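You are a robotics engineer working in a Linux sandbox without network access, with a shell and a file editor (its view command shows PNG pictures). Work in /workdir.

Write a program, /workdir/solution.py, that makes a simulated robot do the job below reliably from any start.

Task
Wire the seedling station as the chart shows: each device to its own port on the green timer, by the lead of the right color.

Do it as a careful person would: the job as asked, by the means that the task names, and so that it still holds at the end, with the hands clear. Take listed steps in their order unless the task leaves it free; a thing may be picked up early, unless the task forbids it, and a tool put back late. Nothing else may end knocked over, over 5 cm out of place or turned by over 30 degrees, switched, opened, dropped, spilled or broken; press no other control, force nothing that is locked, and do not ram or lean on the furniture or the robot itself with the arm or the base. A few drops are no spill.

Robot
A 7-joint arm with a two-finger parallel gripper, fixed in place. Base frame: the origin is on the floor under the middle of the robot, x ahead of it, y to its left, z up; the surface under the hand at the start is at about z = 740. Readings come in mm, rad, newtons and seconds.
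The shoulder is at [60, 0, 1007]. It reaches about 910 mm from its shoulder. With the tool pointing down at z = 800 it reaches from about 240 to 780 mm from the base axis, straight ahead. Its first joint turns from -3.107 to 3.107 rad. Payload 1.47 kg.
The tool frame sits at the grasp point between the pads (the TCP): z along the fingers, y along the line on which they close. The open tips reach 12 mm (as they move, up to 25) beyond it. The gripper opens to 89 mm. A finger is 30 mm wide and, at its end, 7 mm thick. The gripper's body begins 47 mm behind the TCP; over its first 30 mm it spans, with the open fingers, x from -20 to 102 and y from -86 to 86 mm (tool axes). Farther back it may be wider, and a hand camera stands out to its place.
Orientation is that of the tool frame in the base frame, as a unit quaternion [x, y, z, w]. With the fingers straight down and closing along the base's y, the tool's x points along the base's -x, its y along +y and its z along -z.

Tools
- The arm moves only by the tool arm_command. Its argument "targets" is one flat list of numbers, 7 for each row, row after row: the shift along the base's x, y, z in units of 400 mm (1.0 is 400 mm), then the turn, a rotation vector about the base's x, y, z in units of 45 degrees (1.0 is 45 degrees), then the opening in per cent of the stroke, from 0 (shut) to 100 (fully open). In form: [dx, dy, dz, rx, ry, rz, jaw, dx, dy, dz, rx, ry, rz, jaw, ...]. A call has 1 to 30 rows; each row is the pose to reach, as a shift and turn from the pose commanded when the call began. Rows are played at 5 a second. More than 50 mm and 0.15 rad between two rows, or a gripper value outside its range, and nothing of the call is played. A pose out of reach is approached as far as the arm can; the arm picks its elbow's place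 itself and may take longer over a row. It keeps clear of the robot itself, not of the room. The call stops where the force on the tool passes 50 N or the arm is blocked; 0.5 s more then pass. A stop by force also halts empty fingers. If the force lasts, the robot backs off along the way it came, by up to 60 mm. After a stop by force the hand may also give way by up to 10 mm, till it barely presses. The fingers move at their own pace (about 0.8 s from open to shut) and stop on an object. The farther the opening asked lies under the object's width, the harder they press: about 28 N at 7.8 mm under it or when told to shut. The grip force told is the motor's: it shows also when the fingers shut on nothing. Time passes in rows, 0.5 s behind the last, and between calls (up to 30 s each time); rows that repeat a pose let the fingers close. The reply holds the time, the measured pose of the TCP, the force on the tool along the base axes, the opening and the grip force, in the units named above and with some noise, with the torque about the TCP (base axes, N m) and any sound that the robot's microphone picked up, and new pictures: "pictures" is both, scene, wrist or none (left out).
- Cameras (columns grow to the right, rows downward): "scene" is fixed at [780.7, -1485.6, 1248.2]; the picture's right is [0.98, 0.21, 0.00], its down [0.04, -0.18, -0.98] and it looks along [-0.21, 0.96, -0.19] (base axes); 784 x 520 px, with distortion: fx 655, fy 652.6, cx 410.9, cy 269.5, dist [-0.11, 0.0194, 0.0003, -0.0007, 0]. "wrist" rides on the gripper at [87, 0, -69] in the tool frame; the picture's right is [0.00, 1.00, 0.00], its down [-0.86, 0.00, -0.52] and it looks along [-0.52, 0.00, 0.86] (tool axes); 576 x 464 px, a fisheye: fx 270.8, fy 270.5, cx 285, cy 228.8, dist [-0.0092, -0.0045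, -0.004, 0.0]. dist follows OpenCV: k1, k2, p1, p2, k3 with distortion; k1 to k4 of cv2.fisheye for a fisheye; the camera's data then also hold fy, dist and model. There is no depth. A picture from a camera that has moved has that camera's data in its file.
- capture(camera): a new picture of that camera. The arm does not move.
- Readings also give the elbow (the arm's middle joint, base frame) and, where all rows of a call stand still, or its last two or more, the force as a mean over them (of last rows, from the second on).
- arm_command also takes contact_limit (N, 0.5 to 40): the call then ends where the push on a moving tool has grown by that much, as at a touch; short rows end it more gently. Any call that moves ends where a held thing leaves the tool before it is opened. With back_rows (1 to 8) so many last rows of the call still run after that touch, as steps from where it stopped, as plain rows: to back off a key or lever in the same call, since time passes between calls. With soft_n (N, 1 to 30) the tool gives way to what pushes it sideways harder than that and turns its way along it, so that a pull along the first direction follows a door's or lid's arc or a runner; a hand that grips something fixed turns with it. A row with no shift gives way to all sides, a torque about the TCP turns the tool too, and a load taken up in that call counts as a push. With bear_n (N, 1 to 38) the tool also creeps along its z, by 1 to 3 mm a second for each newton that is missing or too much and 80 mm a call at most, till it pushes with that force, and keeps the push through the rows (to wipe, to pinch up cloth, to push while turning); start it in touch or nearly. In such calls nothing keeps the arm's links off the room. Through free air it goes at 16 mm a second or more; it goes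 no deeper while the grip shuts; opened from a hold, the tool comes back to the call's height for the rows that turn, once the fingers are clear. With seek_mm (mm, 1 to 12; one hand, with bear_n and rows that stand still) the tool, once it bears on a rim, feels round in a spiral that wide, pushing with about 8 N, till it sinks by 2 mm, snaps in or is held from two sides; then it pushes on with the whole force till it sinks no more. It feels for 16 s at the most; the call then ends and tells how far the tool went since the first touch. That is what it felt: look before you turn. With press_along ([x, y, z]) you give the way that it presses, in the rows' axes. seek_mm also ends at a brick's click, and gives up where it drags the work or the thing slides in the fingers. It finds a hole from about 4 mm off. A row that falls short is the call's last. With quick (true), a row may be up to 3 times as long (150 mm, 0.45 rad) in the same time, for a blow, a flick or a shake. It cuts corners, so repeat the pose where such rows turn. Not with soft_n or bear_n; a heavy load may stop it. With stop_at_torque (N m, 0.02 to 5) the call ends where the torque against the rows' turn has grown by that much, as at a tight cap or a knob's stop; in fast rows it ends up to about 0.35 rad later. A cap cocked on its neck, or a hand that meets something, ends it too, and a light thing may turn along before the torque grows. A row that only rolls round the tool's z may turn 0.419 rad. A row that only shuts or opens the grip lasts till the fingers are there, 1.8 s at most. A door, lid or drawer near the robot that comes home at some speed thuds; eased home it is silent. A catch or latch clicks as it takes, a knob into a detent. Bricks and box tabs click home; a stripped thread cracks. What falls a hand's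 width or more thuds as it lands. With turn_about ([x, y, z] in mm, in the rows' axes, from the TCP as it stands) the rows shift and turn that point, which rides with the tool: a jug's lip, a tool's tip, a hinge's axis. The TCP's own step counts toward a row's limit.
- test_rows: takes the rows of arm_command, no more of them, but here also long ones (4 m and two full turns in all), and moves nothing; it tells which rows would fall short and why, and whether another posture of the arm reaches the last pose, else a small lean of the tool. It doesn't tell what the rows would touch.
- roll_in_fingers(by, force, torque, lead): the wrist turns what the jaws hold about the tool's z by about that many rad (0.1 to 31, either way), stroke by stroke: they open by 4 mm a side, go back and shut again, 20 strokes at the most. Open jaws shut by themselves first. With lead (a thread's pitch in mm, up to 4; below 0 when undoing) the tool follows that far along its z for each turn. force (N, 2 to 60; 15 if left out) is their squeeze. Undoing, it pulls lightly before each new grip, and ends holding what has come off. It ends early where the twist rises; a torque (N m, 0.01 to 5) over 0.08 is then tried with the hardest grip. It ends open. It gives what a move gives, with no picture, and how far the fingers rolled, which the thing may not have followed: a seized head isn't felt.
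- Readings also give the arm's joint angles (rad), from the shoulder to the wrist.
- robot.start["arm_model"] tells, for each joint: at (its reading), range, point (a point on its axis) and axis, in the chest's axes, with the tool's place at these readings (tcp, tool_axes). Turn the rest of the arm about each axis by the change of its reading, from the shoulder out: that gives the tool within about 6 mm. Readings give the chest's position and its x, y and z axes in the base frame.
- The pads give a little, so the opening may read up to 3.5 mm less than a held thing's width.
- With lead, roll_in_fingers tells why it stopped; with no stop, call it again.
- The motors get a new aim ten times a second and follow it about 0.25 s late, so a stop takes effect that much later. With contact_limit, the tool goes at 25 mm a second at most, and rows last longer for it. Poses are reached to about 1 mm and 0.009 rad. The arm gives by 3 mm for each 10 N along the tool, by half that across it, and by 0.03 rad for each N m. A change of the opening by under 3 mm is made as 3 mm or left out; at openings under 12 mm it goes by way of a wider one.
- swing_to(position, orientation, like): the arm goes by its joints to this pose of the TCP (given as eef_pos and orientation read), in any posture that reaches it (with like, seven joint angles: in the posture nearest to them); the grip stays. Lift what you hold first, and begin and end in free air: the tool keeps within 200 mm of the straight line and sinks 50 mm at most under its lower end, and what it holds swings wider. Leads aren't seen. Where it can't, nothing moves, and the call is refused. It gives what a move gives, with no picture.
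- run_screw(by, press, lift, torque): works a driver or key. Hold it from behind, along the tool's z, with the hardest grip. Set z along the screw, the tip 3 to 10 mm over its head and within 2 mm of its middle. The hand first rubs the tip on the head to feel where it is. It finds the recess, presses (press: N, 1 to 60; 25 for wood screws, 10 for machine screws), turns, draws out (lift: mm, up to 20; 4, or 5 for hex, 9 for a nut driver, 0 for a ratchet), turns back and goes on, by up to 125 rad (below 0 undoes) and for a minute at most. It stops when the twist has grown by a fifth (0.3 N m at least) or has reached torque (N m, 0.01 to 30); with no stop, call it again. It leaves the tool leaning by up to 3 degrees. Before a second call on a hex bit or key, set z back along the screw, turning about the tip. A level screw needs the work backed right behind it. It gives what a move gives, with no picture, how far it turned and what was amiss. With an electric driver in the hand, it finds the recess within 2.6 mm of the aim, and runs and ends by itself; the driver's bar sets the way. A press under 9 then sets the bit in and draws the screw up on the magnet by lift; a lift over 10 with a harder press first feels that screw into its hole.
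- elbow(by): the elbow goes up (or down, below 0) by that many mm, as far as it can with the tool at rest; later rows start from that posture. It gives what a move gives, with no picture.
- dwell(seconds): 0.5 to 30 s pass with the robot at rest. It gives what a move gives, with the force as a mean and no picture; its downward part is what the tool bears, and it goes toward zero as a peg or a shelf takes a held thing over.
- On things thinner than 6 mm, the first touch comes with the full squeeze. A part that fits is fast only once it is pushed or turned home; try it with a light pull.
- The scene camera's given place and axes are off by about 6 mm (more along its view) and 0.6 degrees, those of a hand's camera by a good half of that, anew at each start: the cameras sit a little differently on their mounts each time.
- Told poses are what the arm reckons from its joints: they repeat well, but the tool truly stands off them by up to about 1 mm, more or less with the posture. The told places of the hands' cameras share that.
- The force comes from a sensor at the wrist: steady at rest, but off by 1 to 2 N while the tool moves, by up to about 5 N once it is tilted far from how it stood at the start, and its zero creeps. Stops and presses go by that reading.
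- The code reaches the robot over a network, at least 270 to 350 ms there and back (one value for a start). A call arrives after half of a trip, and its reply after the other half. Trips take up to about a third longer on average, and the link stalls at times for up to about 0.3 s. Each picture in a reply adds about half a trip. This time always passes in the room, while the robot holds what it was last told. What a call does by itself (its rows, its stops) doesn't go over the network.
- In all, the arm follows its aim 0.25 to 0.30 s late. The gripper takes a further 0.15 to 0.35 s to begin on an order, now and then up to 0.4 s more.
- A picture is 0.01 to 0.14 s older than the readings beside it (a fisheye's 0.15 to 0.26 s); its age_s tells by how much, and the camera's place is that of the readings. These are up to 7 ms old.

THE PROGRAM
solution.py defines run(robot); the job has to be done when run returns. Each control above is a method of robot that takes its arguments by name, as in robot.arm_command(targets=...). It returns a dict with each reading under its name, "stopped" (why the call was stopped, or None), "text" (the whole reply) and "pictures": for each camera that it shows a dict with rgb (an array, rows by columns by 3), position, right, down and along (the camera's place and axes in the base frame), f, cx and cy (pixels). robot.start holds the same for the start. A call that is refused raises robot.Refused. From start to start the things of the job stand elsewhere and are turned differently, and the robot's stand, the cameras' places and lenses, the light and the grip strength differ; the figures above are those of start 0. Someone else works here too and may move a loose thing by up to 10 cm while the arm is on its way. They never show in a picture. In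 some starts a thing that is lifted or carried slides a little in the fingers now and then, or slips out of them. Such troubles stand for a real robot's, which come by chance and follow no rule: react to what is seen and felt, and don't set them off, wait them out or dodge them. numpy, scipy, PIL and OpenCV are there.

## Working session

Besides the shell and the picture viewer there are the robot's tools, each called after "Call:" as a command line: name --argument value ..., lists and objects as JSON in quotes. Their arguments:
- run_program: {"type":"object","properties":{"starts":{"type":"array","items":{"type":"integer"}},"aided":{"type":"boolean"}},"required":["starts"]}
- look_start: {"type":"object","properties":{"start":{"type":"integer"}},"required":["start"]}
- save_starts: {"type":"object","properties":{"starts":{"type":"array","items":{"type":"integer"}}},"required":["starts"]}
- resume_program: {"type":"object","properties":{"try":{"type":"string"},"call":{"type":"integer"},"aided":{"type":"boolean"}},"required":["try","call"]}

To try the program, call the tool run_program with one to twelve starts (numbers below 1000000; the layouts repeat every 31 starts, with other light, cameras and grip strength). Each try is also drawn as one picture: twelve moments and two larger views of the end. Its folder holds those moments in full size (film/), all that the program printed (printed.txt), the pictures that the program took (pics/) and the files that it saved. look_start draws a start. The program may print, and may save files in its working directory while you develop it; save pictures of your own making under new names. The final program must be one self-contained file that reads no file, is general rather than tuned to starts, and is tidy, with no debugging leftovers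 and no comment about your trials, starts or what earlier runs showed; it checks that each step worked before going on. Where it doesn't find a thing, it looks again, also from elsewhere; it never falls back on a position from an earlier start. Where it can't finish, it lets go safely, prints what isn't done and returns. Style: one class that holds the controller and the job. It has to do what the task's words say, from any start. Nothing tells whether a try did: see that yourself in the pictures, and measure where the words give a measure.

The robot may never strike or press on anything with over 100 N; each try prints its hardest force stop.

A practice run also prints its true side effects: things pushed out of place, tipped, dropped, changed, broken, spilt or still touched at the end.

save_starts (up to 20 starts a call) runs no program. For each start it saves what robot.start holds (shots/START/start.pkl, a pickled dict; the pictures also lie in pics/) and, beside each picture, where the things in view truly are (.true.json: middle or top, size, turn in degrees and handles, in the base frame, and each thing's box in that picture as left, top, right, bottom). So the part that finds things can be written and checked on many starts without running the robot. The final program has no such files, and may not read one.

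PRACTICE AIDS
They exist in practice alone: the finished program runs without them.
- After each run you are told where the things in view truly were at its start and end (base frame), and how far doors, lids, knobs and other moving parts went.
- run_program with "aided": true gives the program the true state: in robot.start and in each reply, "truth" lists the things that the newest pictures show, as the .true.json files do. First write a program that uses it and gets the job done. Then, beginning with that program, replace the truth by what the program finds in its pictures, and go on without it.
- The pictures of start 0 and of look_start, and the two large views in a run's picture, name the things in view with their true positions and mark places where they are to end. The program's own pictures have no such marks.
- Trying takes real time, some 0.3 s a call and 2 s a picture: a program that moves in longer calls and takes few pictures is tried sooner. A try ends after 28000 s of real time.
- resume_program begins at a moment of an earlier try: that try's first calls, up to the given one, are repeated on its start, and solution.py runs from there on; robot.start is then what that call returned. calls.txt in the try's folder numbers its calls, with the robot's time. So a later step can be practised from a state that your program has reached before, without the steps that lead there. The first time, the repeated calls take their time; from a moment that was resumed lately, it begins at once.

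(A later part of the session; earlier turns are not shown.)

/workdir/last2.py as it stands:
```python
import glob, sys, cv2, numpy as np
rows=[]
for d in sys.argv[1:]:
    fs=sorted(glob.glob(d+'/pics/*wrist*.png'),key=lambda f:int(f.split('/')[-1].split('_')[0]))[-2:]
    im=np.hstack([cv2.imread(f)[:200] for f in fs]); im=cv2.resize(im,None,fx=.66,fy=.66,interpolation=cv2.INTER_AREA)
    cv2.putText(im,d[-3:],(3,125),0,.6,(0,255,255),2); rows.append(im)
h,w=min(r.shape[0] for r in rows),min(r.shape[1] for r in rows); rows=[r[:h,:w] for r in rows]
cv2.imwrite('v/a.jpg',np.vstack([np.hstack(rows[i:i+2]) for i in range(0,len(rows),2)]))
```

```bash
cd /workdir; sed -n 900,1400p solution.py
```

```text
                    break

    def choose_grip(self, table, colour, thorough):
        """The best grip on a lead, with the way to move it unless it serves to plug it in; or None."""
        plugs = list(self.plugs)
        guess = len(plugs) < self.loose_ends(colour) and self.hidden_plug(colour)
        if guess and (thorough or (guess.place[0] > 30 and abs(guess.place[1]) < 325)):
            plugs.append(guess)
        grips = [grip for plug in plugs for grip in self.direct_grips(table, plug)]
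        stuck = [plug for plug in plugs if not any(grip.plug is plug and grip.cost < 6 for grip in grips)]
        helps = [grip for plug in stuck for grip in self.plug_grips(table, plug, thorough)]
        # A plug that only its cord can draw out of a corner comes first, while that cord lies in the open.
        cornered = [plug for plug in stuck if not self.direct_pose(plug.place)
                    and not any(grip.plug is plug for grip in helps)]
        for grip in grips:
            grip.cost += 2.5 * any(abs(plug.place[1]) < abs(grip.plug.place[1]) for plug in plugs)
            grip.cost += max(0, 16 - 4 * self.drags) * any(plug is not grip.plug for plug in cornered)
        if stuck and min([grip.cost for grip in grips], default=np.inf) > 8.5:
            helps += self.cord_grips(table, plugs, thorough)
            for plug, kind in product(stuck, ("plug", "cord")):
                alike = [grip for grip in helps if grip.plug is plug and grip.kind == kind]
                if alike:
                    grip = min(alike, key=lambda grip: grip.cost)
                    cost, grip.way = self.plan_drag(grip, [other for other in plugs if other is not plug])
                    grip.cost += cost
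                    grips += [grip] if grip.way else []
            for plug in stuck:
                grips += self.rakes(plug, [other for other in plugs if other is not plug])
        return next(filter(self.has_exit, sorted(grips, key=lambda grip: grip.cost)), None)

    def has_exit(self, grip):
        """Whether there is a free way between the lane and the place above a grip."""
        hover = self.backed(self.wound(grip.pose), self.HOVER)
        lane = self.pulled_in(self.in_lane(np.r_[hover[:2], 170, hover[3], 0, 0]))
        return any(self.room_along([hover, *way], grip.jaw) > 3
                   for way in self.routes(hover, lane, (110, 170, 230), None))

    def trail(self, start, goals, place, leash):
        """Where a plug (u, v, yaw) ends that trails behind the hand, and how much it rubs along the station."""
        places, rubs = np.tile(place[:2], (len(goals), 1)), np.zeros(len(goals))
        for share in np.linspace(0, 1, 21)[1:]:
            cord = places - (start[:2] + share * (goals - start[:2])) + 1e-6
            places = places - cord * np.maximum(0, 1 - leash / np.linalg.norm(cord, axis=1))[:, None]
            rubs += np.maximum(0, 20 - self.distance_to(self.SOLIDS, np.c_[places, np.full(len(places), 5)]))
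        if leash:
            return np.c_[places, self.direction(places - goals)], rubs
        yaw = place[2] + self.wrap(2 * (start[3] - place[2])) / 2
        return np.c_[places, np.full(len(places), yaw)], rubs

    def plan_drag(self, grip, others):
        """How to move a grip so that its plug, and the lead's other one, lie in the open: (cost, way)."""
        start, place, colour = self.wound(grip.pose), grip.plug.place, grip.plug.colour
        goals = self.grid(np.arange(-200, 130, 25), np.arange(-550, 551, 25), [0]).reshape(-1, 3)[:, :2]
        lengths = np.linalg.norm(goals - start[:2], axis=1)
        keep = (lengths > 30) & (lengths < 300)
        for tail in self.tails(colour):
            slack = max(np.hypot(*(start[:2] - tail)) + 20, self.lead_length(colour) - grip.leash - 130)
            keep &= np.linalg.norm(goals - tail, axis=1) < slack
        goals, lengths = goals[keep], lengths[keep]

        span = place[:2] - start[:2]
        ends, rubs = self.trail(start, goals, place, min(grip.leash, 1.1 * np.hypot(*span)))
        turns = self.wrap(ends[:, 2] - self.direction(span)) * (grip.leash > 0)
        cords = np.vstack([(1e4, 0), *(self.cords[other] for other in self.CHART if other != colour)])
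        own = np.vstack([(1e4, 0), self.cords[colour]])
        costs = (lengths / 200 + rubs / 60 + abs(turns) / 90
                 + np.maximum(0, 30 - cdist(ends[:, :2], cords).min(1)) / 12
                 + np.maximum(0, 25 - cdist(ends[:, :2], own).min(1)) / 12 * (grip.leash == 0)
                 + np.maximum(0, 25 - cdist((goals + start[:2]) / 2, cords).min(1)) / 30
                 + np.maximum(0, 45 - np.linalg.norm(ends[:, :2] - place[:2], axis=1)) / 10
                 + np.maximum(0, self.BENCH[0] + 75 - ends[:, 0]) / 8
                 + np.maximum(0, abs(ends[:, 1]) - 520) / 8)
        outcomes = [ends]
        for other in others:
            # A lead is stiff: held near its bend, it moves as a whole, and its plugs close up.
            whole = grip.leash > 0.2 * self.lead_length(colour)
            reach = 1.05 * np.hypot(*(other.place[:2] - start[:2]))
            outcomes.append(self.trail(start, goals, other.place, reach)[0] if whole
                            else np.tile(other.place, (len(goals), 1)))
            gaps = np.linalg.norm((outcomes[-1] - ends)[:, :2], axis=1)
            across = self.heading((self.direction(span) if grip.leash else place[2]) + 90)
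            toward = (goals - start[:2]) @ across * np.sign((other.place - place)[:2] @ across)
            costs += np.maximum(0, (30 if whole else 55) - gaps) / 6 + np.maximum(0, toward) / 50

        @lru_cache(maxsize=None)
        def is_cornered(*cell):
            return not self.direct_pose(np.multiply(cell, (8, 8, 12)))

        best = (np.inf, None)
        lifted = self.backed(start, max(0.0, self.DRAG_HEIGHT - start[2]))
        errors = np.array([(0, 0, 0), (20, 0, 15), (20, 0, -15), (0, 20, 0), (0, -20, 0)])
        for i in np.argsort(costs):
            if costs[i] >= best[0]:
                break
            goal = self.within_stops(np.r_[goals[i], lifted[2], start[3] + turns[i], start[4], 0], 0)
            cost = costs[i] + sum(weight * is_cornered(*np.round(end / (8, 8, 12)))
                                  for weight, outcome in zip((1.2, 0.6), outcomes) for end in outcome[i] + errors)
            halfway = np.r_[(lifted[:4] + goal[:4]) / 2, lifted[4:]]
            way = [lifted, halfway, goal, self.shifted(goal, dh=8 - goal[2])]
            if cost < best[0] and self.room_along(way, 32.0) > min(6, self.clearance(lifted, 32.0) - 1):
                best = (cost, way[:3])
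        return best

    # ------------------------------------------------------------------ handling

    def holds(self, kind):
        """Whether the opening fits a kind of grip. A direct grip may be on a plug's sides or on its edges."""
        widths = {"direct": [(14.0, 17.5), (21.3, 23.3)], "plug": [(6.0, 30.0)], "cord": [(0.6, 10.0)]}[kind]
        return any(low < self.reply["opening"] < high for low, high in widths)

    def lookouts(self, colour):
        """Poses from which the table is searched, the nearest to a lead's last place first."""
        hint = self.last_seen.get(colour, [0, 400 * np.sign(self.SOCKETS[self.CHART[colour][0]])])
        spots = [(0, 420, 190), (0, -420, 190), (-60, 180, 170), (-60, -180, 170), (110, 450, 210), (110, -450, 210)]
        spots.sort(key=lambda spot: np.hypot(*np.subtract(spot[:2], hint)) + 3 * max(spot[0], 0))
        for u, v, h in spots:
            bearing, now = self.bearing((u, v)), self.aim()
            side = 1 if now[3] - self.bearing(now) < 180 else -1
            yield self.pulled_in([u, v, h, bearing + side * (20 if side * v < 0 or abs(v) < 300 else 8), 0, 0])

    def find_grip(self, colour):
        """Looks for a lead, then again from just above the best grip on it; None if there is none."""
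        self.plugs, self.cords[colour] = [], np.zeros((0, 2))
        for thorough in (False, True):
            for lookout in self.lookouts(colour):
                self.straighten_arm()
                grip = self.choose_grip(self.survey(lookout, colour, self.STROKE), colour, thorough)
                for _ in range(5):
                    if not grip:
                        break
                    table = self.survey(self.backed(grip.pose, self.HOVER), colour, grip.jaw)
                    earlier, grip = grip, self.choose_grip(table, colour, thorough)
                    if grip and self.is_ready(grip):
                        return grip
                    self.failures.append((earlier, 1.5))
        return None

    def is_ready(self, grip):
        """Whether the hand stands right above a grip that it has just seen well."""
        change = self.backed(self.wound(grip.pose, slack=14), self.HOVER) - self.aim()
        seen = grip.kind == "cord" or (grip.plug.fresh and (grip.plug.sure > 0.08 or grip.kind != "direct"))
        return seen and np.hypot(*change[:2]) < 25 and abs(change[3:]).sum() < 30

    def lower(self, pose):
        """Eases the fingers down to a pose, or to just over what they touch; tells how far above it they are."""
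        if not self.move(pose, step=4, contact_limit=3.5):
            self.move(self.shifted(self.aim(), dh=0.8))
        return self.measured()[2] - pose[2]

    def take(self, grip):
        """Lowers the fingers round a plug or a cord and shuts them; tells whether they hold it."""
        pose = self.wound(grip.pose, slack=14)
        self.raise_elbow()
        if not self.move(self.backed(pose, self.HOVER - 10), self.backed(pose, 26), jaw=grip.jaw, rest=1):
            return False
        if grip.kind == "cord":
            landed = self.lower(self.shifted(pose, dh=-3)) < 6.5
        else:
            landed = self.lower(pose) + pose[2] < self.tip_height(pose, grip.jaw) + 8
        if landed:
            self.move(jaw=0, rest=3)
        return landed and self.holds(grip.kind)

    def rake(self, grip):
        """Sets the shut fingers on a plug and slides it along; tells whether they went all the way."""
        pose = self.wound(grip.pose, slack=14)
        self.raise_elbow()
        landed = (self.move(self.backed(pose, self.HOVER - 10), self.shifted(pose, dh=14), jaw=0, rest=1)
                  and self.lower(self.shifted(pose, dh=-2)) < 12)
        sunk = self.shifted(self.aim(), dh=-1.5)
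        return landed and self.move(sunk, sunk + grip.way[0] - grip.pose, step=8, contact_limit=15)

    def let_go(self, jaw=30.0):
        """Opens the fingers and draws them up, high enough for any loop of cord to slip off them."""
        if self.jaw < jaw:
            self.move(jaw=jaw, rest=2)
        low = self.aim()
        clear = self.pulled_in(self.backed(low, self.HOVER))
        tops = [self.within_stops(self.pulled_in(np.r_[self.backed(low, height - low[2])[:4], 0, 0]), 15)
                for height in (240, 160) if height > clear[2]]
        way = [clear, *[top for top in tops if self.room_along([clear, top], jaw) > 5][:1]]
        for opening in (self.jaw, 10.0, 45.0):
            self.move(*way, jaw=opening, step=15, contact_limit=4)
            if "force" not in (self.reply["stopped"] or ""):
                break
            self.move(clear, self.backed(low, 30), step=15, contact_limit=10)

    def haul(self, way, limit):
        """Takes what is held along a way; tells whether it got there. If the cord catches, it gives it slack."""
        passed = [self.aim()]
        for pose in way:
            self.raise_elbow()
            arrived = self.move(pose, step=25, contact_limit=limit)
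            if not arrived and "left the tool" in self.reply["text"] and self.holds("direct"):
                arrived = self.move(pose, step=25, contact_limit=limit)
            if not arrived:
                back = next((p for p in passed[::-1] if np.linalg.norm((p - self.aim())[:3]) > 40), passed[0])
                share = min(1.0, 50 / (np.linalg.norm((back - self.aim())[:3]) + 1e-6))
                self.move(self.aim() + share * (back - self.aim()), step=15)
                return False
            passed.append(pose)
        return True

    def hoist(self, colour, other=None):
        """Lifts a whole lead by the held plug, so that it comes free of all else, and lets it down in the open.

        If the lead's other plug is given, the hand rises over it, so as not to tow it along the station
        or hook it under the table's edge. Near that edge the hand leans less, to keep its wrist before the robot.
        """
        start, top = self.backed(self.aim(), 100), self.lead_length(colour) + 20
        over = np.maximum(other.place[:2], (self.BENCH[0] + 10, self.BENCH[2])) if other else start[:2]
        lean = np.interp(over[0], (self.BENCH[0], self.INNER_LANE), (self.TILT, 45))
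        v, yaw = 440 * np.sign(over[1]), 360.0 * round(start[3] / 360)
        stops = [start, (*over, top, yaw, lean, 0), (30, v, top, yaw, 45, 0), (30, v, top - 80, yaw, 45, 0),
                 (self.LANE, 0.9 * v, 100, yaw, start[4], 0)]
        way = np.vstack([start, *(np.linspace(a, b, 4)[1:] for a, b in zip(stops, stops[1:]))])
        self.haul([self.within_stops(self.pulled_in(pose), 10) for pose in way], 8)
        self.last_seen[colour] = np.array([30.0, v])

    def set_down(self):
        """Lowers what the fingers hold onto the table, right below."""
        pose = self.aim()
        pose[2] = self.tip_height(pose, 30.0) + 1.5
        if self.reply["opening"] > 0.6 and self.room_along([self.aim(), pose], 30.0) > 2:
            self.move(pose, step=8, contact_limit=3.5)

    def lay_aside(self, colour, tilt):
        """Lays the held plug, which is level at that tilt, on a bare spot of the table, and keeps hold of it."""
        self.move(self.within_stops(np.r_[self.aim()[:4], tilt, 0], 0), contact_limit=6)
        self.survey(None, colour, 0)
        plug = SimpleNamespace(place=self.aim()[[0, 1, 3]], colour=colour)
        way = self.plan_drag(SimpleNamespace(pose=self.aim(), plug=plug, leash=0.0), [])[1]
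        arrived = bool(way) and self.haul(way, 6)
        self.set_down()
        return arrived

    def grip_anew(self):
        """Lets the plug in the fingers settle flat on the table, and grips it again."""
        pose, jaw = self.aim(), self.reply["opening"] + 5
        pose[2] = self.tip_height(pose, jaw) + 1.2
        self.move(jaw=jaw, rest=2)
        landed = self.lower(pose) < 6
        self.move(jaw=0, rest=3)
        return landed and self.holds("direct")

    def push_home(self, home, limit):
        """Pushes the held plug straight in, the harder the more way it makes, till it clicks.

        Tells whether it clicked, whether it did so without jumping home, where the hand got,
        how much way it made, and how far above the socket's middle the push acted.
        """
        zero = self.wrench()
        self.move(self.shifted(home, du=-14), self.shifted(home, du=-3), step=3, contact_limit=3.5)
        clicked = "snap" in self.reply["text"]
        self.move(rest=2)
        depths, pushes, moments = [self.measured()[0]], 1e-6, 0.0
        for _ in range(16):
            (force, torque), now = self.wrench() - zero, self.measured()
            arm = self.backed(now, self.GRIP_DEPTH)[:3] - [0, now[1], self.SOCKET_HEIGHT]
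            pushes, moments = pushes + force[0] ** 2, moments + force[0] * (torque + np.cross(arm, force))[1]
            depths.append(now[0])
            if clicked or -force[0] > min(limit, 14 + 7 * (now[0] - depths[0])) or now[0] > home[0] + 5:
                break
            step = np.r_[2.5, 0.35 * force[1], 0.6 + 0.35 * force[2], 0.8 * (home - now)[3:]]
            arrived = self.move(self.aim() + step, rest=2, pressing=True)
            clicked = "snap" in self.reply["text"]
            if not (arrived or clicked):
                break
        self.move(np.r_[self.measured()[:3], home[3:]], step=8, rest=2)
        return SimpleNamespace(clicked=clicked, pinched=-force[0] > 20 and now[0] - depths[-2] < 1.2, place=now,
                               way=now[0] - depths[0], height=np.clip(moments / pushes, -12, 12))

    def home_pose(self, name, tilt, drop=0.0):
        """The hand's pose with a plug home in a socket, whose axis lies that far under the grip point.

        The hand rolls about the plug where the last joint would else go the long way round and wind the cord up.
        """
        yaw = 360.0 * round(self.aim()[3] / 360)
        for roll in np.arange(0.0, 31.0, 2) * (-1 if yaw else 1):
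            cos, sin = drop * self.heading(roll)
            pose = np.array([-15 - self.SETBACK, self.SOCKETS[name] - sin, self.SOCKET_HEIGHT + cos, yaw, tilt, roll])
            if self.within_stops(pose, 5)[3] == yaw:
                break
        return pose

    def carry(self, front, colour):
        """Carries the held plug to a pose before a socket, higher each time that its lead catches."""
        lane = self.INNER_LANE if self.tails(colour) else self.LANE
        for heights in ((70, 110, 170), (170,), (250,)):
            if self.haul(self.route(front, heights, lane)[1], 7) or not self.holds("direct"):
                return self.holds("direct")
        return False

    def insert(self, name, colour, tilt, drop):
        """Plugs in the plug that is held before a socket, and lets it go; tells whether it went home.

        A plug that has slid in the fingers stalls. If its pin is on the rim, the hand shifts it and tilts it
        a little; if the pin jams in the hole, the hand tilts it about the pin's tip.
        """
        rim = np.inf
        for limit in (32, 32, 32, 36, 40, 40):
            home = self.home_pose(name, tilt, drop)
            self.move(self.shifted(home, du=-20), step=8, rest=3)
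            if not self.holds("direct"):
                break
            push = self.push_home(home, limit)
            if push.clicked:
                self.seated[name], self.pinched[name] = colour, push.pinched
                self.let_go(self.reply["opening"] + 11)
                return True
            self.move(self.shifted(self.aim(), du=-16), step=5, contact_limit=30)
            rim, drop = min(rim, push.place[0]), drop + push.place[2] - home[2]
            if push.way < 0.6 and push.place[0] < rim + 1.5:
                turn, drop = -push.height, drop - push.height
            else:
                turn = 8 * np.sign(push.height - 0.5)
            for share in (1.0, 0.7, 0.4, 0.0):
                turned = tilt + share * turn, drop - share * self.PIN_REACH * np.radians(turn)
                if self.clearance(self.shifted(self.home_pose(name, *turned), du=-2), self.PLUG_WIDTH) > 1:
                    break
            tilt, drop = turned
        self.move(self.shifted(self.aim(), du=-20), step=8, contact_limit=10)
        return False

    def plug_in(self, colour, tilt, drop):
        """Takes the held plug to the nearer of its free sockets and plugs it in, or else lays it down.

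        The plug is level at that tilt, and its axis lies that far under the grip point.
        """
        free = [name for name in self.CHART[colour] if name not in self.seated]
        name = min(free, key=lambda name: abs(self.SOCKETS[name] - self.aim()[1]))
        for last_try in (False, True):
            arrived = self.carry(self.shifted(self.home_pose(name, tilt, drop), du=-26), colour)
            if arrived and self.insert(name, colour, tilt, drop):
                return True
            self.last_seen[colour] = self.aim()[:2]
            if not (self.holds("plug") and self.lay_aside(colour, tilt) and arrived and not last_try
                    and self.grip_anew()):
                break
            tilt, drop = self.seat_in_hand()
        self.let_go()
        return False

    def seat_in_hand(self):
        """The tilt and drop of a plug that has just been gripped on the table."""
        held = self.measured()
        return held[4], held[2] - max(self.PLUG_WIDTH, self.reply["opening"]) / 2

    def unplug(self, name, gap):
        """Draws a plug that stands out by that gap from its socket; tells whether the hand has it."""
        self.straighten_arm()
        self.travel(self.pulled_in([self.INNER_LANE, self.SOCKETS[name], 150, 0, self.TILT, 0]), jaw=30.0)
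        pose = self.shifted(self.home_pose(name, self.TILT), du=-gap)
        self.move(self.within_stops(self.backed(pose, self.HOVER), 5), self.backed(pose, 30))
        self.lower(pose)
        if np.linalg.norm((self.measured() - pose)[:3]) < 3:
            self.move(jaw=0, rest=3)
        if self.jaw == 0 and self.holds("direct"):
            self.move(self.shifted(self.aim(), du=-24), step=2, contact_limit=40)
            if self.holds("direct") and self.measured()[0] < pose[0] - 20:
                del self.seated[name]
                return True
        self.let_go()
        return False

    def reseat(self, name, colour, gap):
        """Draws out a plug that isn't home, and plugs it in anew."""
        if self.unplug(name, gap) and not self.insert(name, colour, self.TILT, 0.0):
            self.lay_aside(colour, self.TILT)
            self.let_go()

    def free_loose_end(self, colour):
        """Where a lead's loose end is cornered, caught or over the table's edge, hoists it by the other end."""
        end = self.plugs[0] if self.plugs else self.hidden_plug(colour)
        if self.unplug(next(name for name in self.seated if self.seated[name] == colour), 0.0):
            self.hoist(colour, end)
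            self.plug_in(colour, self.TILT, 0.0)

    # ------------------------------------------------------------------ the job

    def plug_ends(self, colour):
        """Gets the loose ends of a lead into the open and plugs them in, till that has failed too often."""
        self.failures, self.drags, misses = [], 0, 0
        for _ in range(10):
            grip = misses < 2 and self.loose_ends(colour) and self.find_grip(colour)
            if not grip:
                break
            if grip.kind == "rake":
                self.failures.append((grip, 2.0 if self.rake(grip) else 4.0))
                self.let_go(0.0)
            elif not self.take(grip):
                self.failures.append((grip, 4.0))
                self.let_go(grip.jaw)
            elif grip.kind == "direct":
                tilt, drop = self.seat_in_hand()
                if self.crossers(colour):
                    self.hoist(colour)
                misses = 0 if self.plug_in(colour, tilt, drop) else misses + 1
            else:
                self.drags += 1
                self.failures.append((grip, 1.5 if self.haul(grip.way, 6) else 4.0))
                self.set_down()
                self.let_go()

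    def wire(self, colour):
        """Plugs in a lead. A shorter one that lies across it comes first, as it would else be towed along."""
        if self.loose_ends(colour) == 2:
            self.plugs = []
            self.straighten_arm()
            self.survey(next(self.lookouts(colour)), colour, self.STROKE)
            for other in self.crossers(colour):
                if self.lead_length(other) < self.lead_length(colour) - 50:
                    self.wire(other)
        for last_try in (False, False, True):
            self.plug_ends(colour)
            if self.loose_ends(colour) != 1 or last_try:
                break
            self.free_loose_end(colour)

    def draw_in_slack(self):
        """Where the robot's stand is close to the table, draws in the cords that hang over the edge toward it."""
        origin, frame = self.station_frame()
        edge = self.grid([self.BENCH[0] + 2], np.arange(*self.BENCH[2:]), [0]).reshape(-1, 3)
        edge = edge[self.distance_to(self.STAND, origin + frame.apply(edge)) < 70, :2]
        if not len(edge):
            return
        self.failures, middle = [], (-100, edge[:, 1].mean())
        lookout = self.pulled_in([*middle, 150, self.bearing(middle) + 20, 0, 0])
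        for _ in range(6):
            self.straighten_arm()
            table = self.map_table(self.look(lookout, jaw=self.STROKE))
            grips = [grip for colour in self.CHART if not self.loose_ends(colour)
                     for grip in self.slack_grips(table, colour, edge)]
            if not grips:
                return
            grip = min(grips, key=lambda grip: grip.cost)
            self.failures.append((grip, 2.0))
            if self.travel(self.backed(grip.pose, self.HOVER), jaw=grip.jaw) and self.take(grip):
                self.haul(grip.way, 5)
                self.set_down()
            self.let_go()
        print("Not done: a cord may still hang over the table's edge, by the robot's stand.")

    def inspect(self):
        """Looks down on each plug that was put in. Forgets those that are gone, and reseats those not home."""
        gaps = dict.fromkeys(self.seated, np.inf)
        self.straighten_arm()
        for v in (130, -130, *(self.SOCKETS[name] + 30 for name in self.seated)):
            names = [name for name in gaps if gaps[name] > 2.5 and abs(self.SOCKETS[name] - v) < 110]
            if names:
                view = self.look(self.pulled_in([-118, v, 110, 180, 0, 0]), jaw=30.0)
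                for name in names:
                    gaps[name] = min(gaps[name], self.plug_gap(view, name, self.seated[name]))
        faults = {name: self.seated[name] for name in gaps if gaps[name] > 2.5 or self.pinched[name]}
        for name, colour in faults.items():
            self.last_seen[colour] = np.array([self.LANE, self.SOCKETS[name]])
            if gaps[name] < np.inf:
                self.reseat(name, colour, max(gaps[name], 2.0))
            else:
                del self.seated[name]
        return not faults

    def wire_all(self):
        """Goes over the leads till each plug is seen to be in, three times at the most, and takes the hand away."""
        for _ in range(3):
            for colour in self.CHART:
                self.wire(colour)
            self.draw_in_slack()
            if self.inspect() and len(self.seated) == len(self.SOCKETS):
                break
        self.travel(self.pulled_in(np.r_[self.LANE, self.aim()[1], 260, self.aim()[3], 0, 0]))

    def work(self):
        try:
            if self.find_station():
                self.wire_all()
            else:
                print("The station was not found.")
        except self.robot.Refused as refusal:
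            print(f"The robot refused a call: {refusal}")
            with suppress(self.robot.Refused):
                if self.jaw == 0:
                    self.set_down()
                self.let_go()
        for colour, ends in self.CHART.items():
            for name in ends:
                if name not in self.seated:
                    print(f"Not done: the {colour} lead is not plugged into the {name} socket.")


def run(robot):
    SeedlingWiring(robot).work()
```

View /workdir/v/a.jpg

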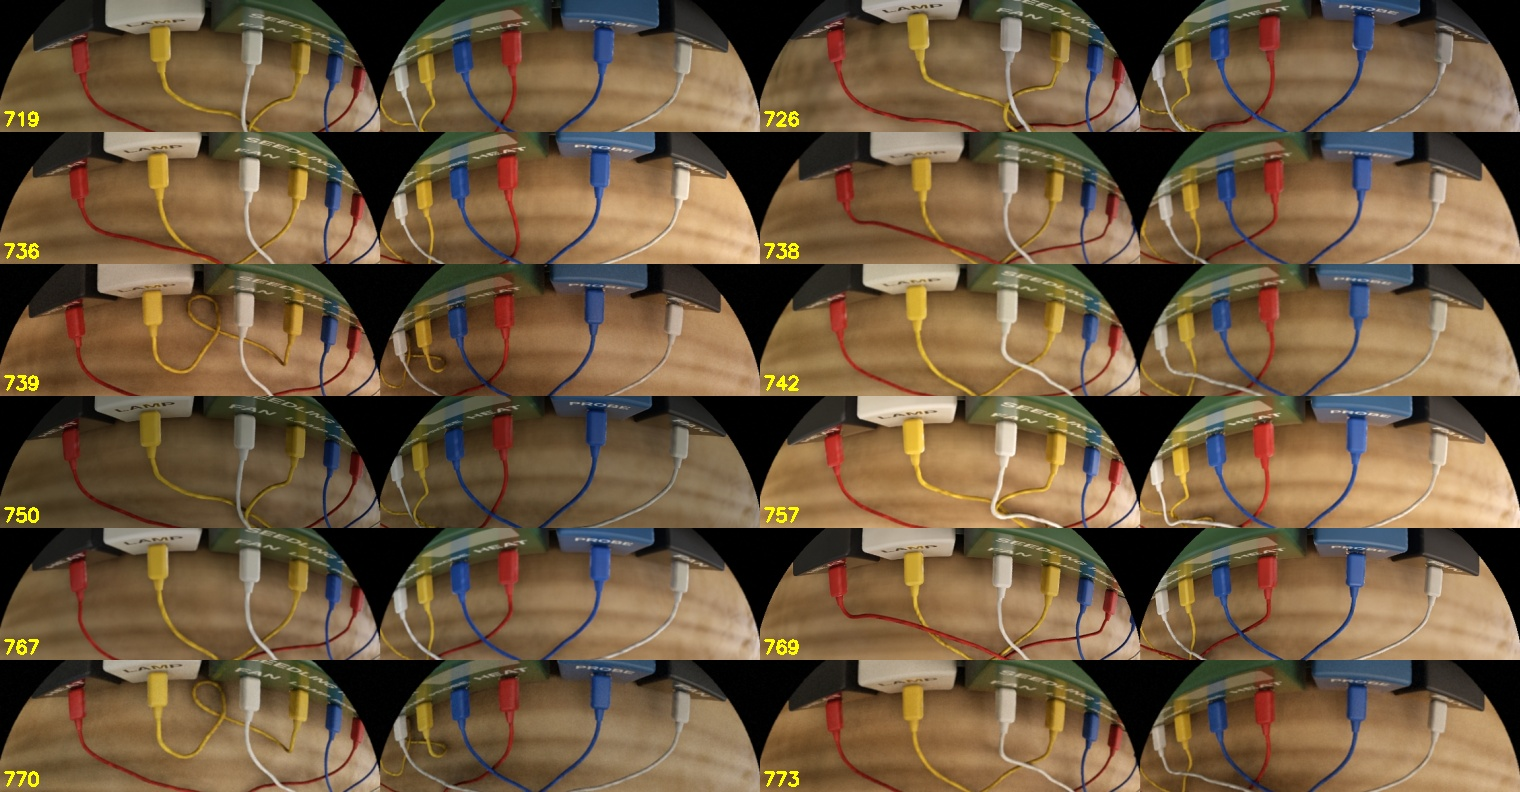

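Call:
run_program --starts '[806,807,808,809,810,811,813,814,815,816,817,818]' --aided false

```text
start 806: the program ran to its end; ended at 868 s after 304 calls; force stops 0; side effects: none; picture: runs/045_start806/film.png
truly, at the start (base frame, mm): red lead middle [569.0, 125.0, 742.0]; red plug middle [653.0, 254.0, 748.0], turned -42.0 degrees; red plug middle [688.0, 222.0, 748.0], turned -42.0 degrees; yellow lead middle [107.0, 658.0, 744.0]; yellow plug middle [202.0, 716.0, 748.0], turned -66.0 degrees; blue lead middle [724.0, 12.0, 743.0]; blue plug middle [732.0, 127.0, 748.0], turned -16.0 degrees; blue plug middle [778.0, 113.0, 748.0], turned -16.0 degrees; white lead middle [18.0, 657.0, 743.0]; white plug middle [95.0, 792.0, 748.0], turned -39.0 degrees; white plug middle [129.0, 761.0, 748.0], turned -40.0 degrees
truly, at the end (base frame, mm): red lead middle [234.0, 379.0, 767.0]; red plug middle [181.0, 559.0, 780.0], turned -44.0 degrees; red plug middle [404.0, 337.0, 780.0], turned -46.0 degrees; yellow lead middle [223.0, 387.0, 764.0]; yellow plug middle [238.0, 503.0, 780.0], turned -45.0 degrees; yellow plug middle [330.0, 410.0, 780.0], turned 134.0 degrees; blue lead middle [346.0, 260.0, 763.0]; blue plug middle [460.0, 281.0, 780.0], turned -46.0 degrees; blue plug middle [367.0, 372.0, 780.0], turned -45.0 degrees; white lead middle [351.0, 323.0, 775.0]; white plug middle [516.0, 224.0, 779.0], turned 135.0 degrees; white plug middle [294.0, 447.0, 780.0], turned 136.0 degrees

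start 807: the program ran to its end; ended at 807 s after 315 calls; force stops 0; side effects: none; picture: runs/045_start807/film.png
truly, at the start (base frame, mm): red lead middle [673.0, 119.0, 742.0]; red plug middle [773.0, 241.0, 748.0], turned -60.0 degrees; red plug middle [797.0, 200.0, 748.0], turned -60.0 degrees; yellow lead middle [76.0, 541.0, 743.0]; yellow plug middle [177.0, 595.0, 748.0], turned -74.0 degrees; yellow plug middle [190.0, 549.0, 748.0], turned -74.0 degrees; blue lead middle [739.0, -38.0, 743.0]; blue plug middle [795.0, 62.0, 748.0], turned -41.0 degrees; blue plug middle [831.0, 30.0, 748.0], turned -41.0 degrees; white lead middle [146.0, 632.0, 742.0]; white plug middle [291.0, 683.0, 748.0], turned -80.0 degrees; white plug middle [300.0, 635.0, 748.0], turned -80.0 degrees
truly, at the end (base frame, mm): red lead middle [309.0, 312.0, 761.0]; red plug middle [252.0, 488.0, 780.0], turned -45.0 degrees; red plug middle [475.0, 266.0, 780.0], turned -45.0 degrees; yellow lead middle [289.0, 318.0, 758.0]; yellow plug middle [401.0, 339.0, 780.0], turned -45.0 degrees; yellow plug middle [308.0, 431.0, 780.0], turned -44.0 degrees; blue lead middle [418.0, 189.0, 759.0]; blue plug middle [530.0, 210.0, 780.0], turned -46.0 degrees; blue plug middle [438.0, 302.0, 780.0], turned -45.0 degrees; white lead middle [387.0, 206.0, 758.0]; white plug middle [587.0, 154.0, 780.0], turned -45.0 degrees; white plug middle [365.0, 376.0, 780.0], turned -45.0 degrees

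start 808: the program ran to its end; ended at 2075 s after 753 calls; force stops 0; side effects: none; picture: runs/045_start808/film.png
truly, at the start (base frame, mm): red lead middle [459.0, -385.0, 744.0]; red plug middle [579.0, -301.0, 748.0], turned -109.0 degrees; red plug middle [564.0, -346.0, 748.0], turned -109.0 degrees; yellow lead middle [439.0, 241.0, 743.0]; yellow plug middle [545.0, 265.0, 748.0], turned -79.0 degrees; yellow plug middle [554.0, 218.0, 748.0], turned -79.0 degrees; blue lead middle [431.0, -487.0, 743.0]; blue plug middle [546.0, -485.0, 748.0], turned -101.0 degrees; blue plug middle [536.0, -532.0, 748.0], turned -101.0 degrees; white lead middle [478.0, 329.0, 742.0]; white plug middle [626.0, 317.0, 748.0], turned -94.0 degrees; white plug middle [623.0, 269.0, 748.0], turned -94.0 degrees
truly, at the end (base frame, mm): red lead middle [332.0, 0.0, 764.0]; red plug middle [423.0, 166.0, 780.0], turned 92.0 degrees; red plug middle [423.0, -147.0, 779.0], turned -92.0 degrees; yellow lead middle [392.0, 13.0, 760.0]; yellow plug middle [424.0, 87.0, 780.0], turned -90.0 degrees; yellow plug middle [424.0, -44.0, 780.0], turned -90.0 degrees; blue lead middle [328.0, -160.0, 762.0]; blue plug middle [423.0, -227.0, 780.0], turned -91.0 degrees; blue plug middle [423.0, -96.0, 780.0], turned -90.0 degrees; white lead middle [335.0, -148.0, 768.0]; white plug middle [422.0, 7.0, 780.0], turned -88.0 degrees; white plug middle [424.0, -307.0, 780.0], turned -90.0 degrees

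start 809: the program ran to its end; ended at 2733 s after 1258 calls; force stops 0; side effects: none; picture: runs/045_start809/film.png
truly, at the start (base frame, mm): red lead middle [628.0, 85.0, 743.0]; red plug middle [716.0, 216.0, 748.0], turned -73.0 degrees; red plug middle [730.0, 170.0, 748.0], turned -73.0 degrees; yellow lead middle [218.0, 594.0, 743.0]; yellow plug middle [304.0, 669.0, 748.0], turned -61.0 degrees; yellow plug middle [327.0, 627.0, 748.0], turned -61.0 degrees; blue lead middle [698.0, 20.0, 743.0]; blue plug middle [767.0, 112.0, 748.0], turned -49.0 degrees; blue plug middle [798.0, 75.0, 748.0], turned -49.0 degrees; white lead middle [83.0, 522.0, 742.0]; white plug middle [115.0, 672.0, 748.0], turned -21.0 degrees; white plug middle [160.0, 655.0, 748.0], turned -21.0 degrees
truly, at the end (base frame, mm): red lead middle [314.0, 309.0, 765.0]; red plug middle [252.0, 488.0, 780.0], turned -45.0 degrees; red plug middle [475.0, 266.0, 780.0], turned -46.0 degrees; yellow lead middle [288.0, 329.0, 760.0]; yellow plug middle [401.0, 339.0, 780.0], turned -46.0 degrees; yellow plug middle [309.0, 431.0, 780.0], turned -43.0 degrees; blue lead middle [420.0, 193.0, 766.0]; blue plug middle [438.0, 302.0, 779.0], turned 136.0 degrees; blue plug middle [530.0, 210.0, 780.0], turned -164.0 degrees; white lead middle [397.0, 190.0, 755.0]; white plug middle [587.0, 154.0, 780.0], turned -46.0 degrees; white plug middle [365.0, 376.0, 780.0], turned -44.0 degrees

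start 810: the program ran to its end; ended at 917 s after 344 calls; force stops 0; side effects: none; picture: runs/045_start810/film.png
truly, at the start (base frame, mm): red lead middle [584.0, 148.0, 743.0]; yellow lead middle [163.0, 655.0, 748.0]; yellow plug middle [214.0, 751.0, 748.0], turned -31.0 degrees; yellow plug middle [255.0, 726.0, 748.0], turned -31.0 degrees; blue lead middle [581.0, 40.0, 744.0]; blue plug middle [678.0, 98.0, 748.0], turned -68.0 degrees; blue plug middle [695.0, 57.0, 748.0], turned -71.0 degrees; white lead middle [-12.0, 542.0, 740.0]; white plug middle [78.0, 666.0, 748.0], turned -45.0 degrees; white plug middle [112.0, 632.0, 748.0], turned -45.0 degrees
truly, at the end (base frame, mm): red lead middle [204.0, 357.0, 759.0]; red plug middle [403.0, 336.0, 779.0], turned 134.0 degrees; red plug middle [181.0, 559.0, 780.0], turned 135.0 degrees; yellow lead middle [237.0, 386.0, 763.0]; yellow plug middle [238.0, 502.0, 780.0], turned -44.0 degrees; yellow plug middle [330.0, 409.0, 780.0], turned 135.0 degrees; blue lead middle [348.0, 259.0, 759.0]; blue plug middle [459.0, 280.0, 780.0], turned -46.0 degrees; blue plug middle [366.0, 372.0, 780.0], turned -45.0 degrees; white lead middle [329.0, 262.0, 762.0]; white plug middle [517.0, 224.0, 780.0], turned -45.0 degrees; white plug middle [294.0, 447.0, 780.0], turned -45.0 degrees

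start 811: the program ran to its end; ended at 936 s after 341 calls; force stops 0; side effects: none; picture: runs/045_start811/film.png
truly, at the start (base frame, mm): red lead middle [689.0, 133.0, 743.0]; red plug middle [752.0, 272.0, 748.0], turned -33.0 degrees; red plug middle [792.0, 246.0, 748.0], turned -33.0 degrees; yellow lead middle [225.0, 590.0, 743.0]; blue lead middle [697.0, 17.0, 743.0]; blue plug middle [803.0, 61.0, 748.0], turned -80.0 degrees; blue plug middle [811.0, 13.0, 748.0], turned -80.0 degrees; white lead middle [143.0, 712.0, 742.0]; white plug middle [277.0, 788.0, 748.0], turned -69.0 degrees; white plug middle [294.0, 743.0, 748.0], turned -69.0 degrees
truly, at the end (base frame, mm): red lead middle [338.0, 340.0, 761.0]; red plug middle [510.0, 301.0, 780.0], turned -46.0 degrees; red plug middle [287.0, 523.0, 779.0], turned 127.0 degrees; yellow lead middle [325.0, 354.0, 758.0]; yellow plug middle [437.0, 375.0, 780.0], turned -45.0 degrees; yellow plug middle [344.0, 467.0, 779.0], turned -44.0 degrees; blue lead middle [453.0, 225.0, 758.0]; blue plug middle [565.0, 245.0, 780.0], turned -46.0 degrees; blue plug middle [473.0, 337.0, 779.0], turned -45.0 degrees; white lead middle [422.0, 248.0, 759.0]; white plug middle [623.0, 189.0, 780.0], turned -45.0 degrees; white plug middle [400.0, 411.0, 780.0], turned -45.0 degrees

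start 813: the program ran to its end; ended at 896 s after 345 calls; force stops 0; side effects: none; picture: runs/045_start813/film.png
truly, at the start (base frame, mm): red lead middle [688.0, 21.0, 743.0]; red plug middle [702.0, 177.0, 748.0], turned -18.0 degrees; red plug middle [754.0, 159.0, 749.0], turned -16.0 degrees; yellow lead middle [222.0, 574.0, 743.0]; yellow plug middle [291.0, 658.0, 748.0], turned -41.0 degrees; yellow plug middle [327.0, 627.0, 748.0], turned -41.0 degrees; blue lead middle [700.0, 78.0, 744.0]; blue plug middle [802.0, 133.0, 748.0], turned -73.0 degrees; blue plug middle [813.0, 84.0, 748.0], turned -73.0 degrees; white lead middle [77.0, 647.0, 742.0]; white plug middle [169.0, 770.0, 748.0], turned -46.0 degrees; white plug middle [202.0, 735.0, 748.0], turned -46.0 degrees
truly, at the end (base frame, mm): red lead middle [278.0, 282.0, 759.0]; red plug middle [474.0, 266.0, 779.0], turned -141.0 degrees; red plug middle [252.0, 488.0, 779.0], turned 136.0 degrees; yellow lead middle [313.0, 317.0, 765.0]; yellow plug middle [309.0, 431.0, 780.0], turned -44.0 degrees; yellow plug middle [401.0, 339.0, 780.0], turned -45.0 degrees; blue lead middle [419.0, 190.0, 758.0]; blue plug middle [530.0, 210.0, 779.0], turned -45.0 degrees; blue plug middle [438.0, 302.0, 780.0], turned -45.0 degrees; white lead middle [389.0, 204.0, 760.0]; white plug middle [587.0, 153.0, 780.0], turned -45.0 degrees; white plug middle [364.0, 376.0, 780.0], turned -45.0 degrees

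start 814: the program ran to its end; ended at 877 s after 344 calls; force stops 0; side effects: none; picture: runs/045_start814/film.png
truly, at the start (base frame, mm): red lead middle [655.0, 152.0, 742.0]; red plug middle [747.0, 276.0, 748.0], turned -46.0 degrees; red plug middle [780.0, 242.0, 748.0], turned -46.0 degrees; yellow lead middle [188.0, 645.0, 745.0]; yellow plug middle [280.0, 710.0, 749.0], turned -69.0 degrees; yellow plug middle [298.0, 674.0, 748.0], turned -64.0 degrees; blue lead middle [688.0, 21.0, 743.0]; blue plug middle [719.0, 131.0, 748.0], turned -28.0 degrees; blue plug middle [762.0, 109.0, 748.0], turned -28.0 degrees; white lead middle [180.0, 639.0, 743.0]; white plug middle [210.0, 790.0, 748.0], turned -22.0 degrees; white plug middle [255.0, 774.0, 748.0], turned -21.0 degrees
truly, at the end (base frame, mm): red lead middle [327.0, 388.0, 760.0]; red plug middle [474.0, 336.0, 779.0], turned -46.0 degrees; red plug middle [252.0, 559.0, 780.0], turned -44.0 degrees; yellow lead middle [296.0, 415.0, 764.0]; yellow plug middle [309.0, 502.0, 780.0], turned -44.0 degrees; yellow plug middle [401.0, 409.0, 780.0], turned -43.0 degrees; blue lead middle [417.0, 261.0, 758.0]; blue plug middle [529.0, 280.0, 780.0], turned -46.0 degrees; blue plug middle [438.0, 373.0, 780.0], turned -45.0 degrees; white lead middle [384.0, 316.0, 766.0]; white plug middle [364.0, 447.0, 780.0], turned -45.0 degrees; white plug middle [587.0, 224.0, 780.0], turned -46.0 degrees

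start 815: the program ran to its end; ended at 1635 s after 571 calls; force stops 0; side effects: none; picture: runs/045_start815/film.png
truly, at the start (base frame, mm): red lead middle [603.0, 78.0, 799.0]; red plug middle [680.0, 169.0, 750.0], turned -51.0 degrees; red plug middle [712.0, 133.0, 748.0], turned -51.0 degrees; yellow lead middle [174.0, 598.0, 743.0]; yellow plug middle [270.0, 661.0, 748.0], turned -69.0 degrees; yellow plug middle [287.0, 617.0, 748.0], turned -69.0 degrees; blue lead middle [640.0, 42.0, 743.0]; blue plug middle [741.0, 96.0, 748.0], turned -74.0 degrees; blue plug middle [754.0, 50.0, 748.0], turned -74.0 degrees; white lead middle [45.0, 586.0, 742.0]; white plug middle [126.0, 717.0, 748.0], turned -41.0 degrees; white plug middle [162.0, 686.0, 748.0], turned -41.0 degrees; wiring chart middle [704.0, 418.0, 873.0], turned -57.0 degrees
truly, at the end (base frame, mm): red lead middle [280.0, 277.0, 774.0]; red plug middle [217.0, 453.0, 780.0], turned -24.0 degrees; red plug middle [439.0, 231.0, 780.0], turned 153.0 degrees; yellow lead middle [252.0, 285.0, 759.0]; yellow plug middle [366.0, 304.0, 780.0], turned -45.0 degrees; yellow plug middle [273.0, 396.0, 780.0], turned -45.0 degrees; blue lead middle [381.0, 157.0, 758.0]; blue plug middle [494.0, 174.0, 779.0], turned -47.0 degrees; blue plug middle [403.0, 267.0, 780.0], turned -45.0 degrees; white lead middle [363.0, 159.0, 760.0]; white plug middle [552.0, 117.0, 779.0], turned -45.0 degrees; white plug middle [329.0, 341.0, 780.0], turned -45.0 degrees

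start 816: the program ran to its end; ended at 1015 s after 367 calls; force stops 0; side effects: none; picture: runs/045_start816/film.png
truly, at the start (base frame, mm): red lead middle [650.0, 176.0, 743.0]; red plug middle [692.0, 325.0, 748.0], turned -25.0 degrees; red plug middle [735.0, 304.0, 748.0], turned -25.0 degrees; yellow lead middle [184.0, 642.0, 745.0]; yellow plug middle [217.0, 738.0, 748.0], turned -12.0 degrees; yellow plug middle [264.0, 728.0, 748.0], turned -12.0 degrees; blue lead middle [695.0, 184.0, 744.0]; blue plug middle [800.0, 239.0, 748.0], turned -69.0 degrees; blue plug middle [804.0, 191.0, 748.0], turned -71.0 degrees; white lead middle [46.0, 641.0, 742.0]; white plug middle [97.0, 786.0, 748.0], turned -29.0 degrees; white plug middle [139.0, 763.0, 748.0], turned -29.0 degrees
truly, at the end (base frame, mm): red lead middle [220.0, 373.0, 759.0]; red plug middle [404.0, 336.0, 780.0], turned -45.0 degrees; red plug middle [182.0, 559.0, 780.0], turned -44.0 degrees; yellow lead middle [233.0, 397.0, 764.0]; yellow plug middle [238.0, 502.0, 780.0], turned -45.0 degrees; yellow plug middle [331.0, 410.0, 780.0], turned 135.0 degrees; blue lead middle [346.0, 263.0, 763.0]; blue plug middle [367.0, 372.0, 780.0], turned 136.0 degrees; blue plug middle [460.0, 281.0, 780.0], turned -46.0 degrees; white lead middle [328.0, 263.0, 762.0]; white plug middle [517.0, 224.0, 780.0], turned -45.0 degrees; white plug middle [294.0, 447.0, 780.0], turned -45.0 degrees

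start 817: the program ran to its end; ended at 870 s after 327 calls; force stops 0; side effects: none; picture: runs/045_start817/film.png
truly, at the start (base frame, mm): red lead middle [663.0, 36.0, 742.0]; red plug middle [768.0, 153.0, 748.0], turned -64.0 degrees; red plug middle [789.0, 110.0, 748.0], turned -64.0 degrees; yellow lead middle [192.0, 477.0, 743.0]; yellow plug middle [227.0, 586.0, 748.0], turned -30.0 degrees; yellow plug middle [269.0, 562.0, 748.0], turned -30.0 degrees; blue lead middle [772.0, 0.0, 743.0]; blue plug middle [839.0, 92.0, 748.0], turned -48.0 degrees; blue plug middle [871.0, 56.0, 748.0], turned -48.0 degrees; white lead middle [135.0, 687.0, 742.0]; white plug middle [283.0, 727.0, 748.0], turned -84.0 degrees; white plug middle [288.0, 680.0, 748.0], turned -84.0 degrees
truly, at the end (base frame, mm): red lead middle [331.0, 263.0, 768.0]; red plug middle [288.0, 452.0, 779.0], turned -43.0 degrees; red plug middle [510.0, 230.0, 780.0], turned -45.0 degrees; yellow lead middle [352.0, 278.0, 766.0]; yellow plug middle [344.0, 396.0, 780.0], turned -44.0 degrees; yellow plug middle [436.0, 303.0, 780.0], turned -45.0 degrees; blue lead middle [453.0, 155.0, 763.0]; blue plug middle [566.0, 174.0, 780.0], turned -45.0 degrees; blue plug middle [474.0, 267.0, 780.0], turned -45.0 degrees; white lead middle [426.0, 161.0, 767.0]; white plug middle [623.0, 118.0, 780.0], turned -45.0 degrees; white plug middle [399.0, 339.0, 780.0], turned -45.0 degrees

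start 818: the program ran to its end; ended at 839 s after 304 calls; force stops 0; side effects: none; picture: runs/045_start818/film.png
truly, at the start (base frame, mm): red lead middle [650.0, 45.0, 742.0]; red plug middle [711.0, 174.0, 748.0], turned -16.0 degrees; red plug middle [757.0, 160.0, 748.0], turned -16.0 degrees; yellow lead middle [205.0, 557.0, 742.0]; yellow plug middle [264.0, 651.0, 748.0], turned -37.0 degrees; yellow plug middle [302.0, 622.0, 748.0], turned -37.0 degrees; blue lead middle [670.0, -23.0, 743.0]; blue plug middle [735.0, 71.0, 748.0], turned -47.0 degrees; blue plug middle [768.0, 36.0, 748.0], turned -47.0 degrees; white lead middle [110.0, 573.0, 742.0]; white plug middle [146.0, 722.0, 748.0], turned -23.0 degrees; white plug middle [191.0, 703.0, 748.0], turned -23.0 degrees
truly, at the end (base frame, mm): red lead middle [325.0, 325.0, 764.0]; red plug middle [252.0, 488.0, 780.0], turned -45.0 degrees; red plug middle [475.0, 266.0, 780.0], turned -45.0 degrees; yellow lead middle [315.0, 318.0, 763.0]; yellow plug middle [309.0, 432.0, 780.0], turned -45.0 degrees; yellow plug middle [401.0, 339.0, 780.0], turned -46.0 degrees; blue lead middle [418.0, 190.0, 761.0]; blue plug middle [531.0, 210.0, 780.0], turned -45.0 degrees; blue plug middle [438.0, 302.0, 779.0], turned -45.0 degrees; white lead middle [391.0, 198.0, 759.0]; white plug middle [587.0, 153.0, 780.0], turned -45.0 degrees; white plug middle [364.0, 375.0, 780.0], turned -45.0 degrees
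```

```bash
cd /workdir; for d in runs/045*; do echo "== $d"; cat $d/printed.txt; done; python last2.py runs/045*; head -5 runs/045_start809/calls.txt | cut -c1-300; ls runs/045_start809 runs/045_start809/film; ls runs/045_start809/pics | wc -l; cat sheet.py; cat sheet2.py; cat mont.py
```

```text
== runs/045_start806
== runs/045_start807
== runs/045_start808
== runs/045_start809
== runs/045_start810
== runs/045_start811
== runs/045_start813
== runs/045_start814
== runs/045_start815
== runs/045_start816
== runs/045_start817
== runs/045_start818
1 2.6 s arm_command
2 4.5 s arm_command
3 11.3 s arm_command
4 14.3 s arm_command
5 21.6 s arm_command
runs/045_start809:
calls.txt
film
film.png
pics
printed.txt
solution.py

runs/045_start809/film:
00_0s.png
01_59s.png
02_149s.png
03_243s.png
04_385s.png
05_603s.png
06_915s.png
07_1127s.png
08_1390s.png
09_1716s.png
10_2351s.png
11_2733s.png
166
import pickle, numpy as np, cv2
for g in range(0,31,12):
    ims=[]
    for s in range(g,min(g+12,31)):
        d=pickle.load(open(f'shots/{s}/start.pkl','rb'))
        im=d['pictures']['wrist']['rgb'][:,:,::-1].copy()
        cv2.putText(im,str(s),(5,25),0,1,(0,255,255),2)
        ims.append(im)
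    while len(ims)<12: ims.append(ims[0]*0)
    cv2.imwrite(f'v/w{g}.jpg',np.vstack([np.hstack(ims[i*4:i*4+4]) for i in range(3)]))
import glob, sys, cv2, numpy as np
d, a, b, st = sys.argv[1], int(sys.argv[2]), int(sys.argv[3]), int(sys.argv[4])
fs=sorted(glob.glob(d+'/pics/*wrist*.png'),key=lambda f:int(f.split('/')[-1].split('_')[0]))
fs=[f for f in fs if a<=int(f.split('/')[-1].split('_')[0])<=b][::st][:48]
ims=[]
for f in fs:
    im=cv2.resize(cv2.imread(f)[:400,40:536],None,fx=.42,fy=.42,interpolation=cv2.INTER_AREA)
    cv2.putText(im,f.split('/')[-1].split('_')[0],(3,14),0,.5,(0,255,255),2); ims.append(im)
while len(ims)%8: ims.append(np.zeros_like(ims[0]))
cv2.imwrite('v/b.jpg',np.vstack([np.hstack(ims[i:i+8]) for i in range(0,len(ims),8)]))
print(len(fs))
import sys,cv2,numpy as np
out=sys.argv[1]; cols=int(sys.argv[2]); sc=float(sys.argv[3]); fs=sys.argv[4:]
ims=[]
for f in fs:
    im=cv2.imread(f)
    if 'wrist' in f: im=im[::-1,::-1].copy()
    im=cv2.resize(im,(int(576*sc),int(464*sc)),interpolation=cv2.INTER_CUBIC if sc>1 else cv2.INTER_AREA)
    cv2.putText(im,f.split('/')[-1][:12],(5,20),0,.6,(0,255,255),1); ims.append(im)
while len(ims)%cols: ims.append(ims[0]*0)
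cv2.imwrite(out,np.vstack([np.hstack(ims[i:i+cols]) for i in range(0,len(ims),cols)]))
```

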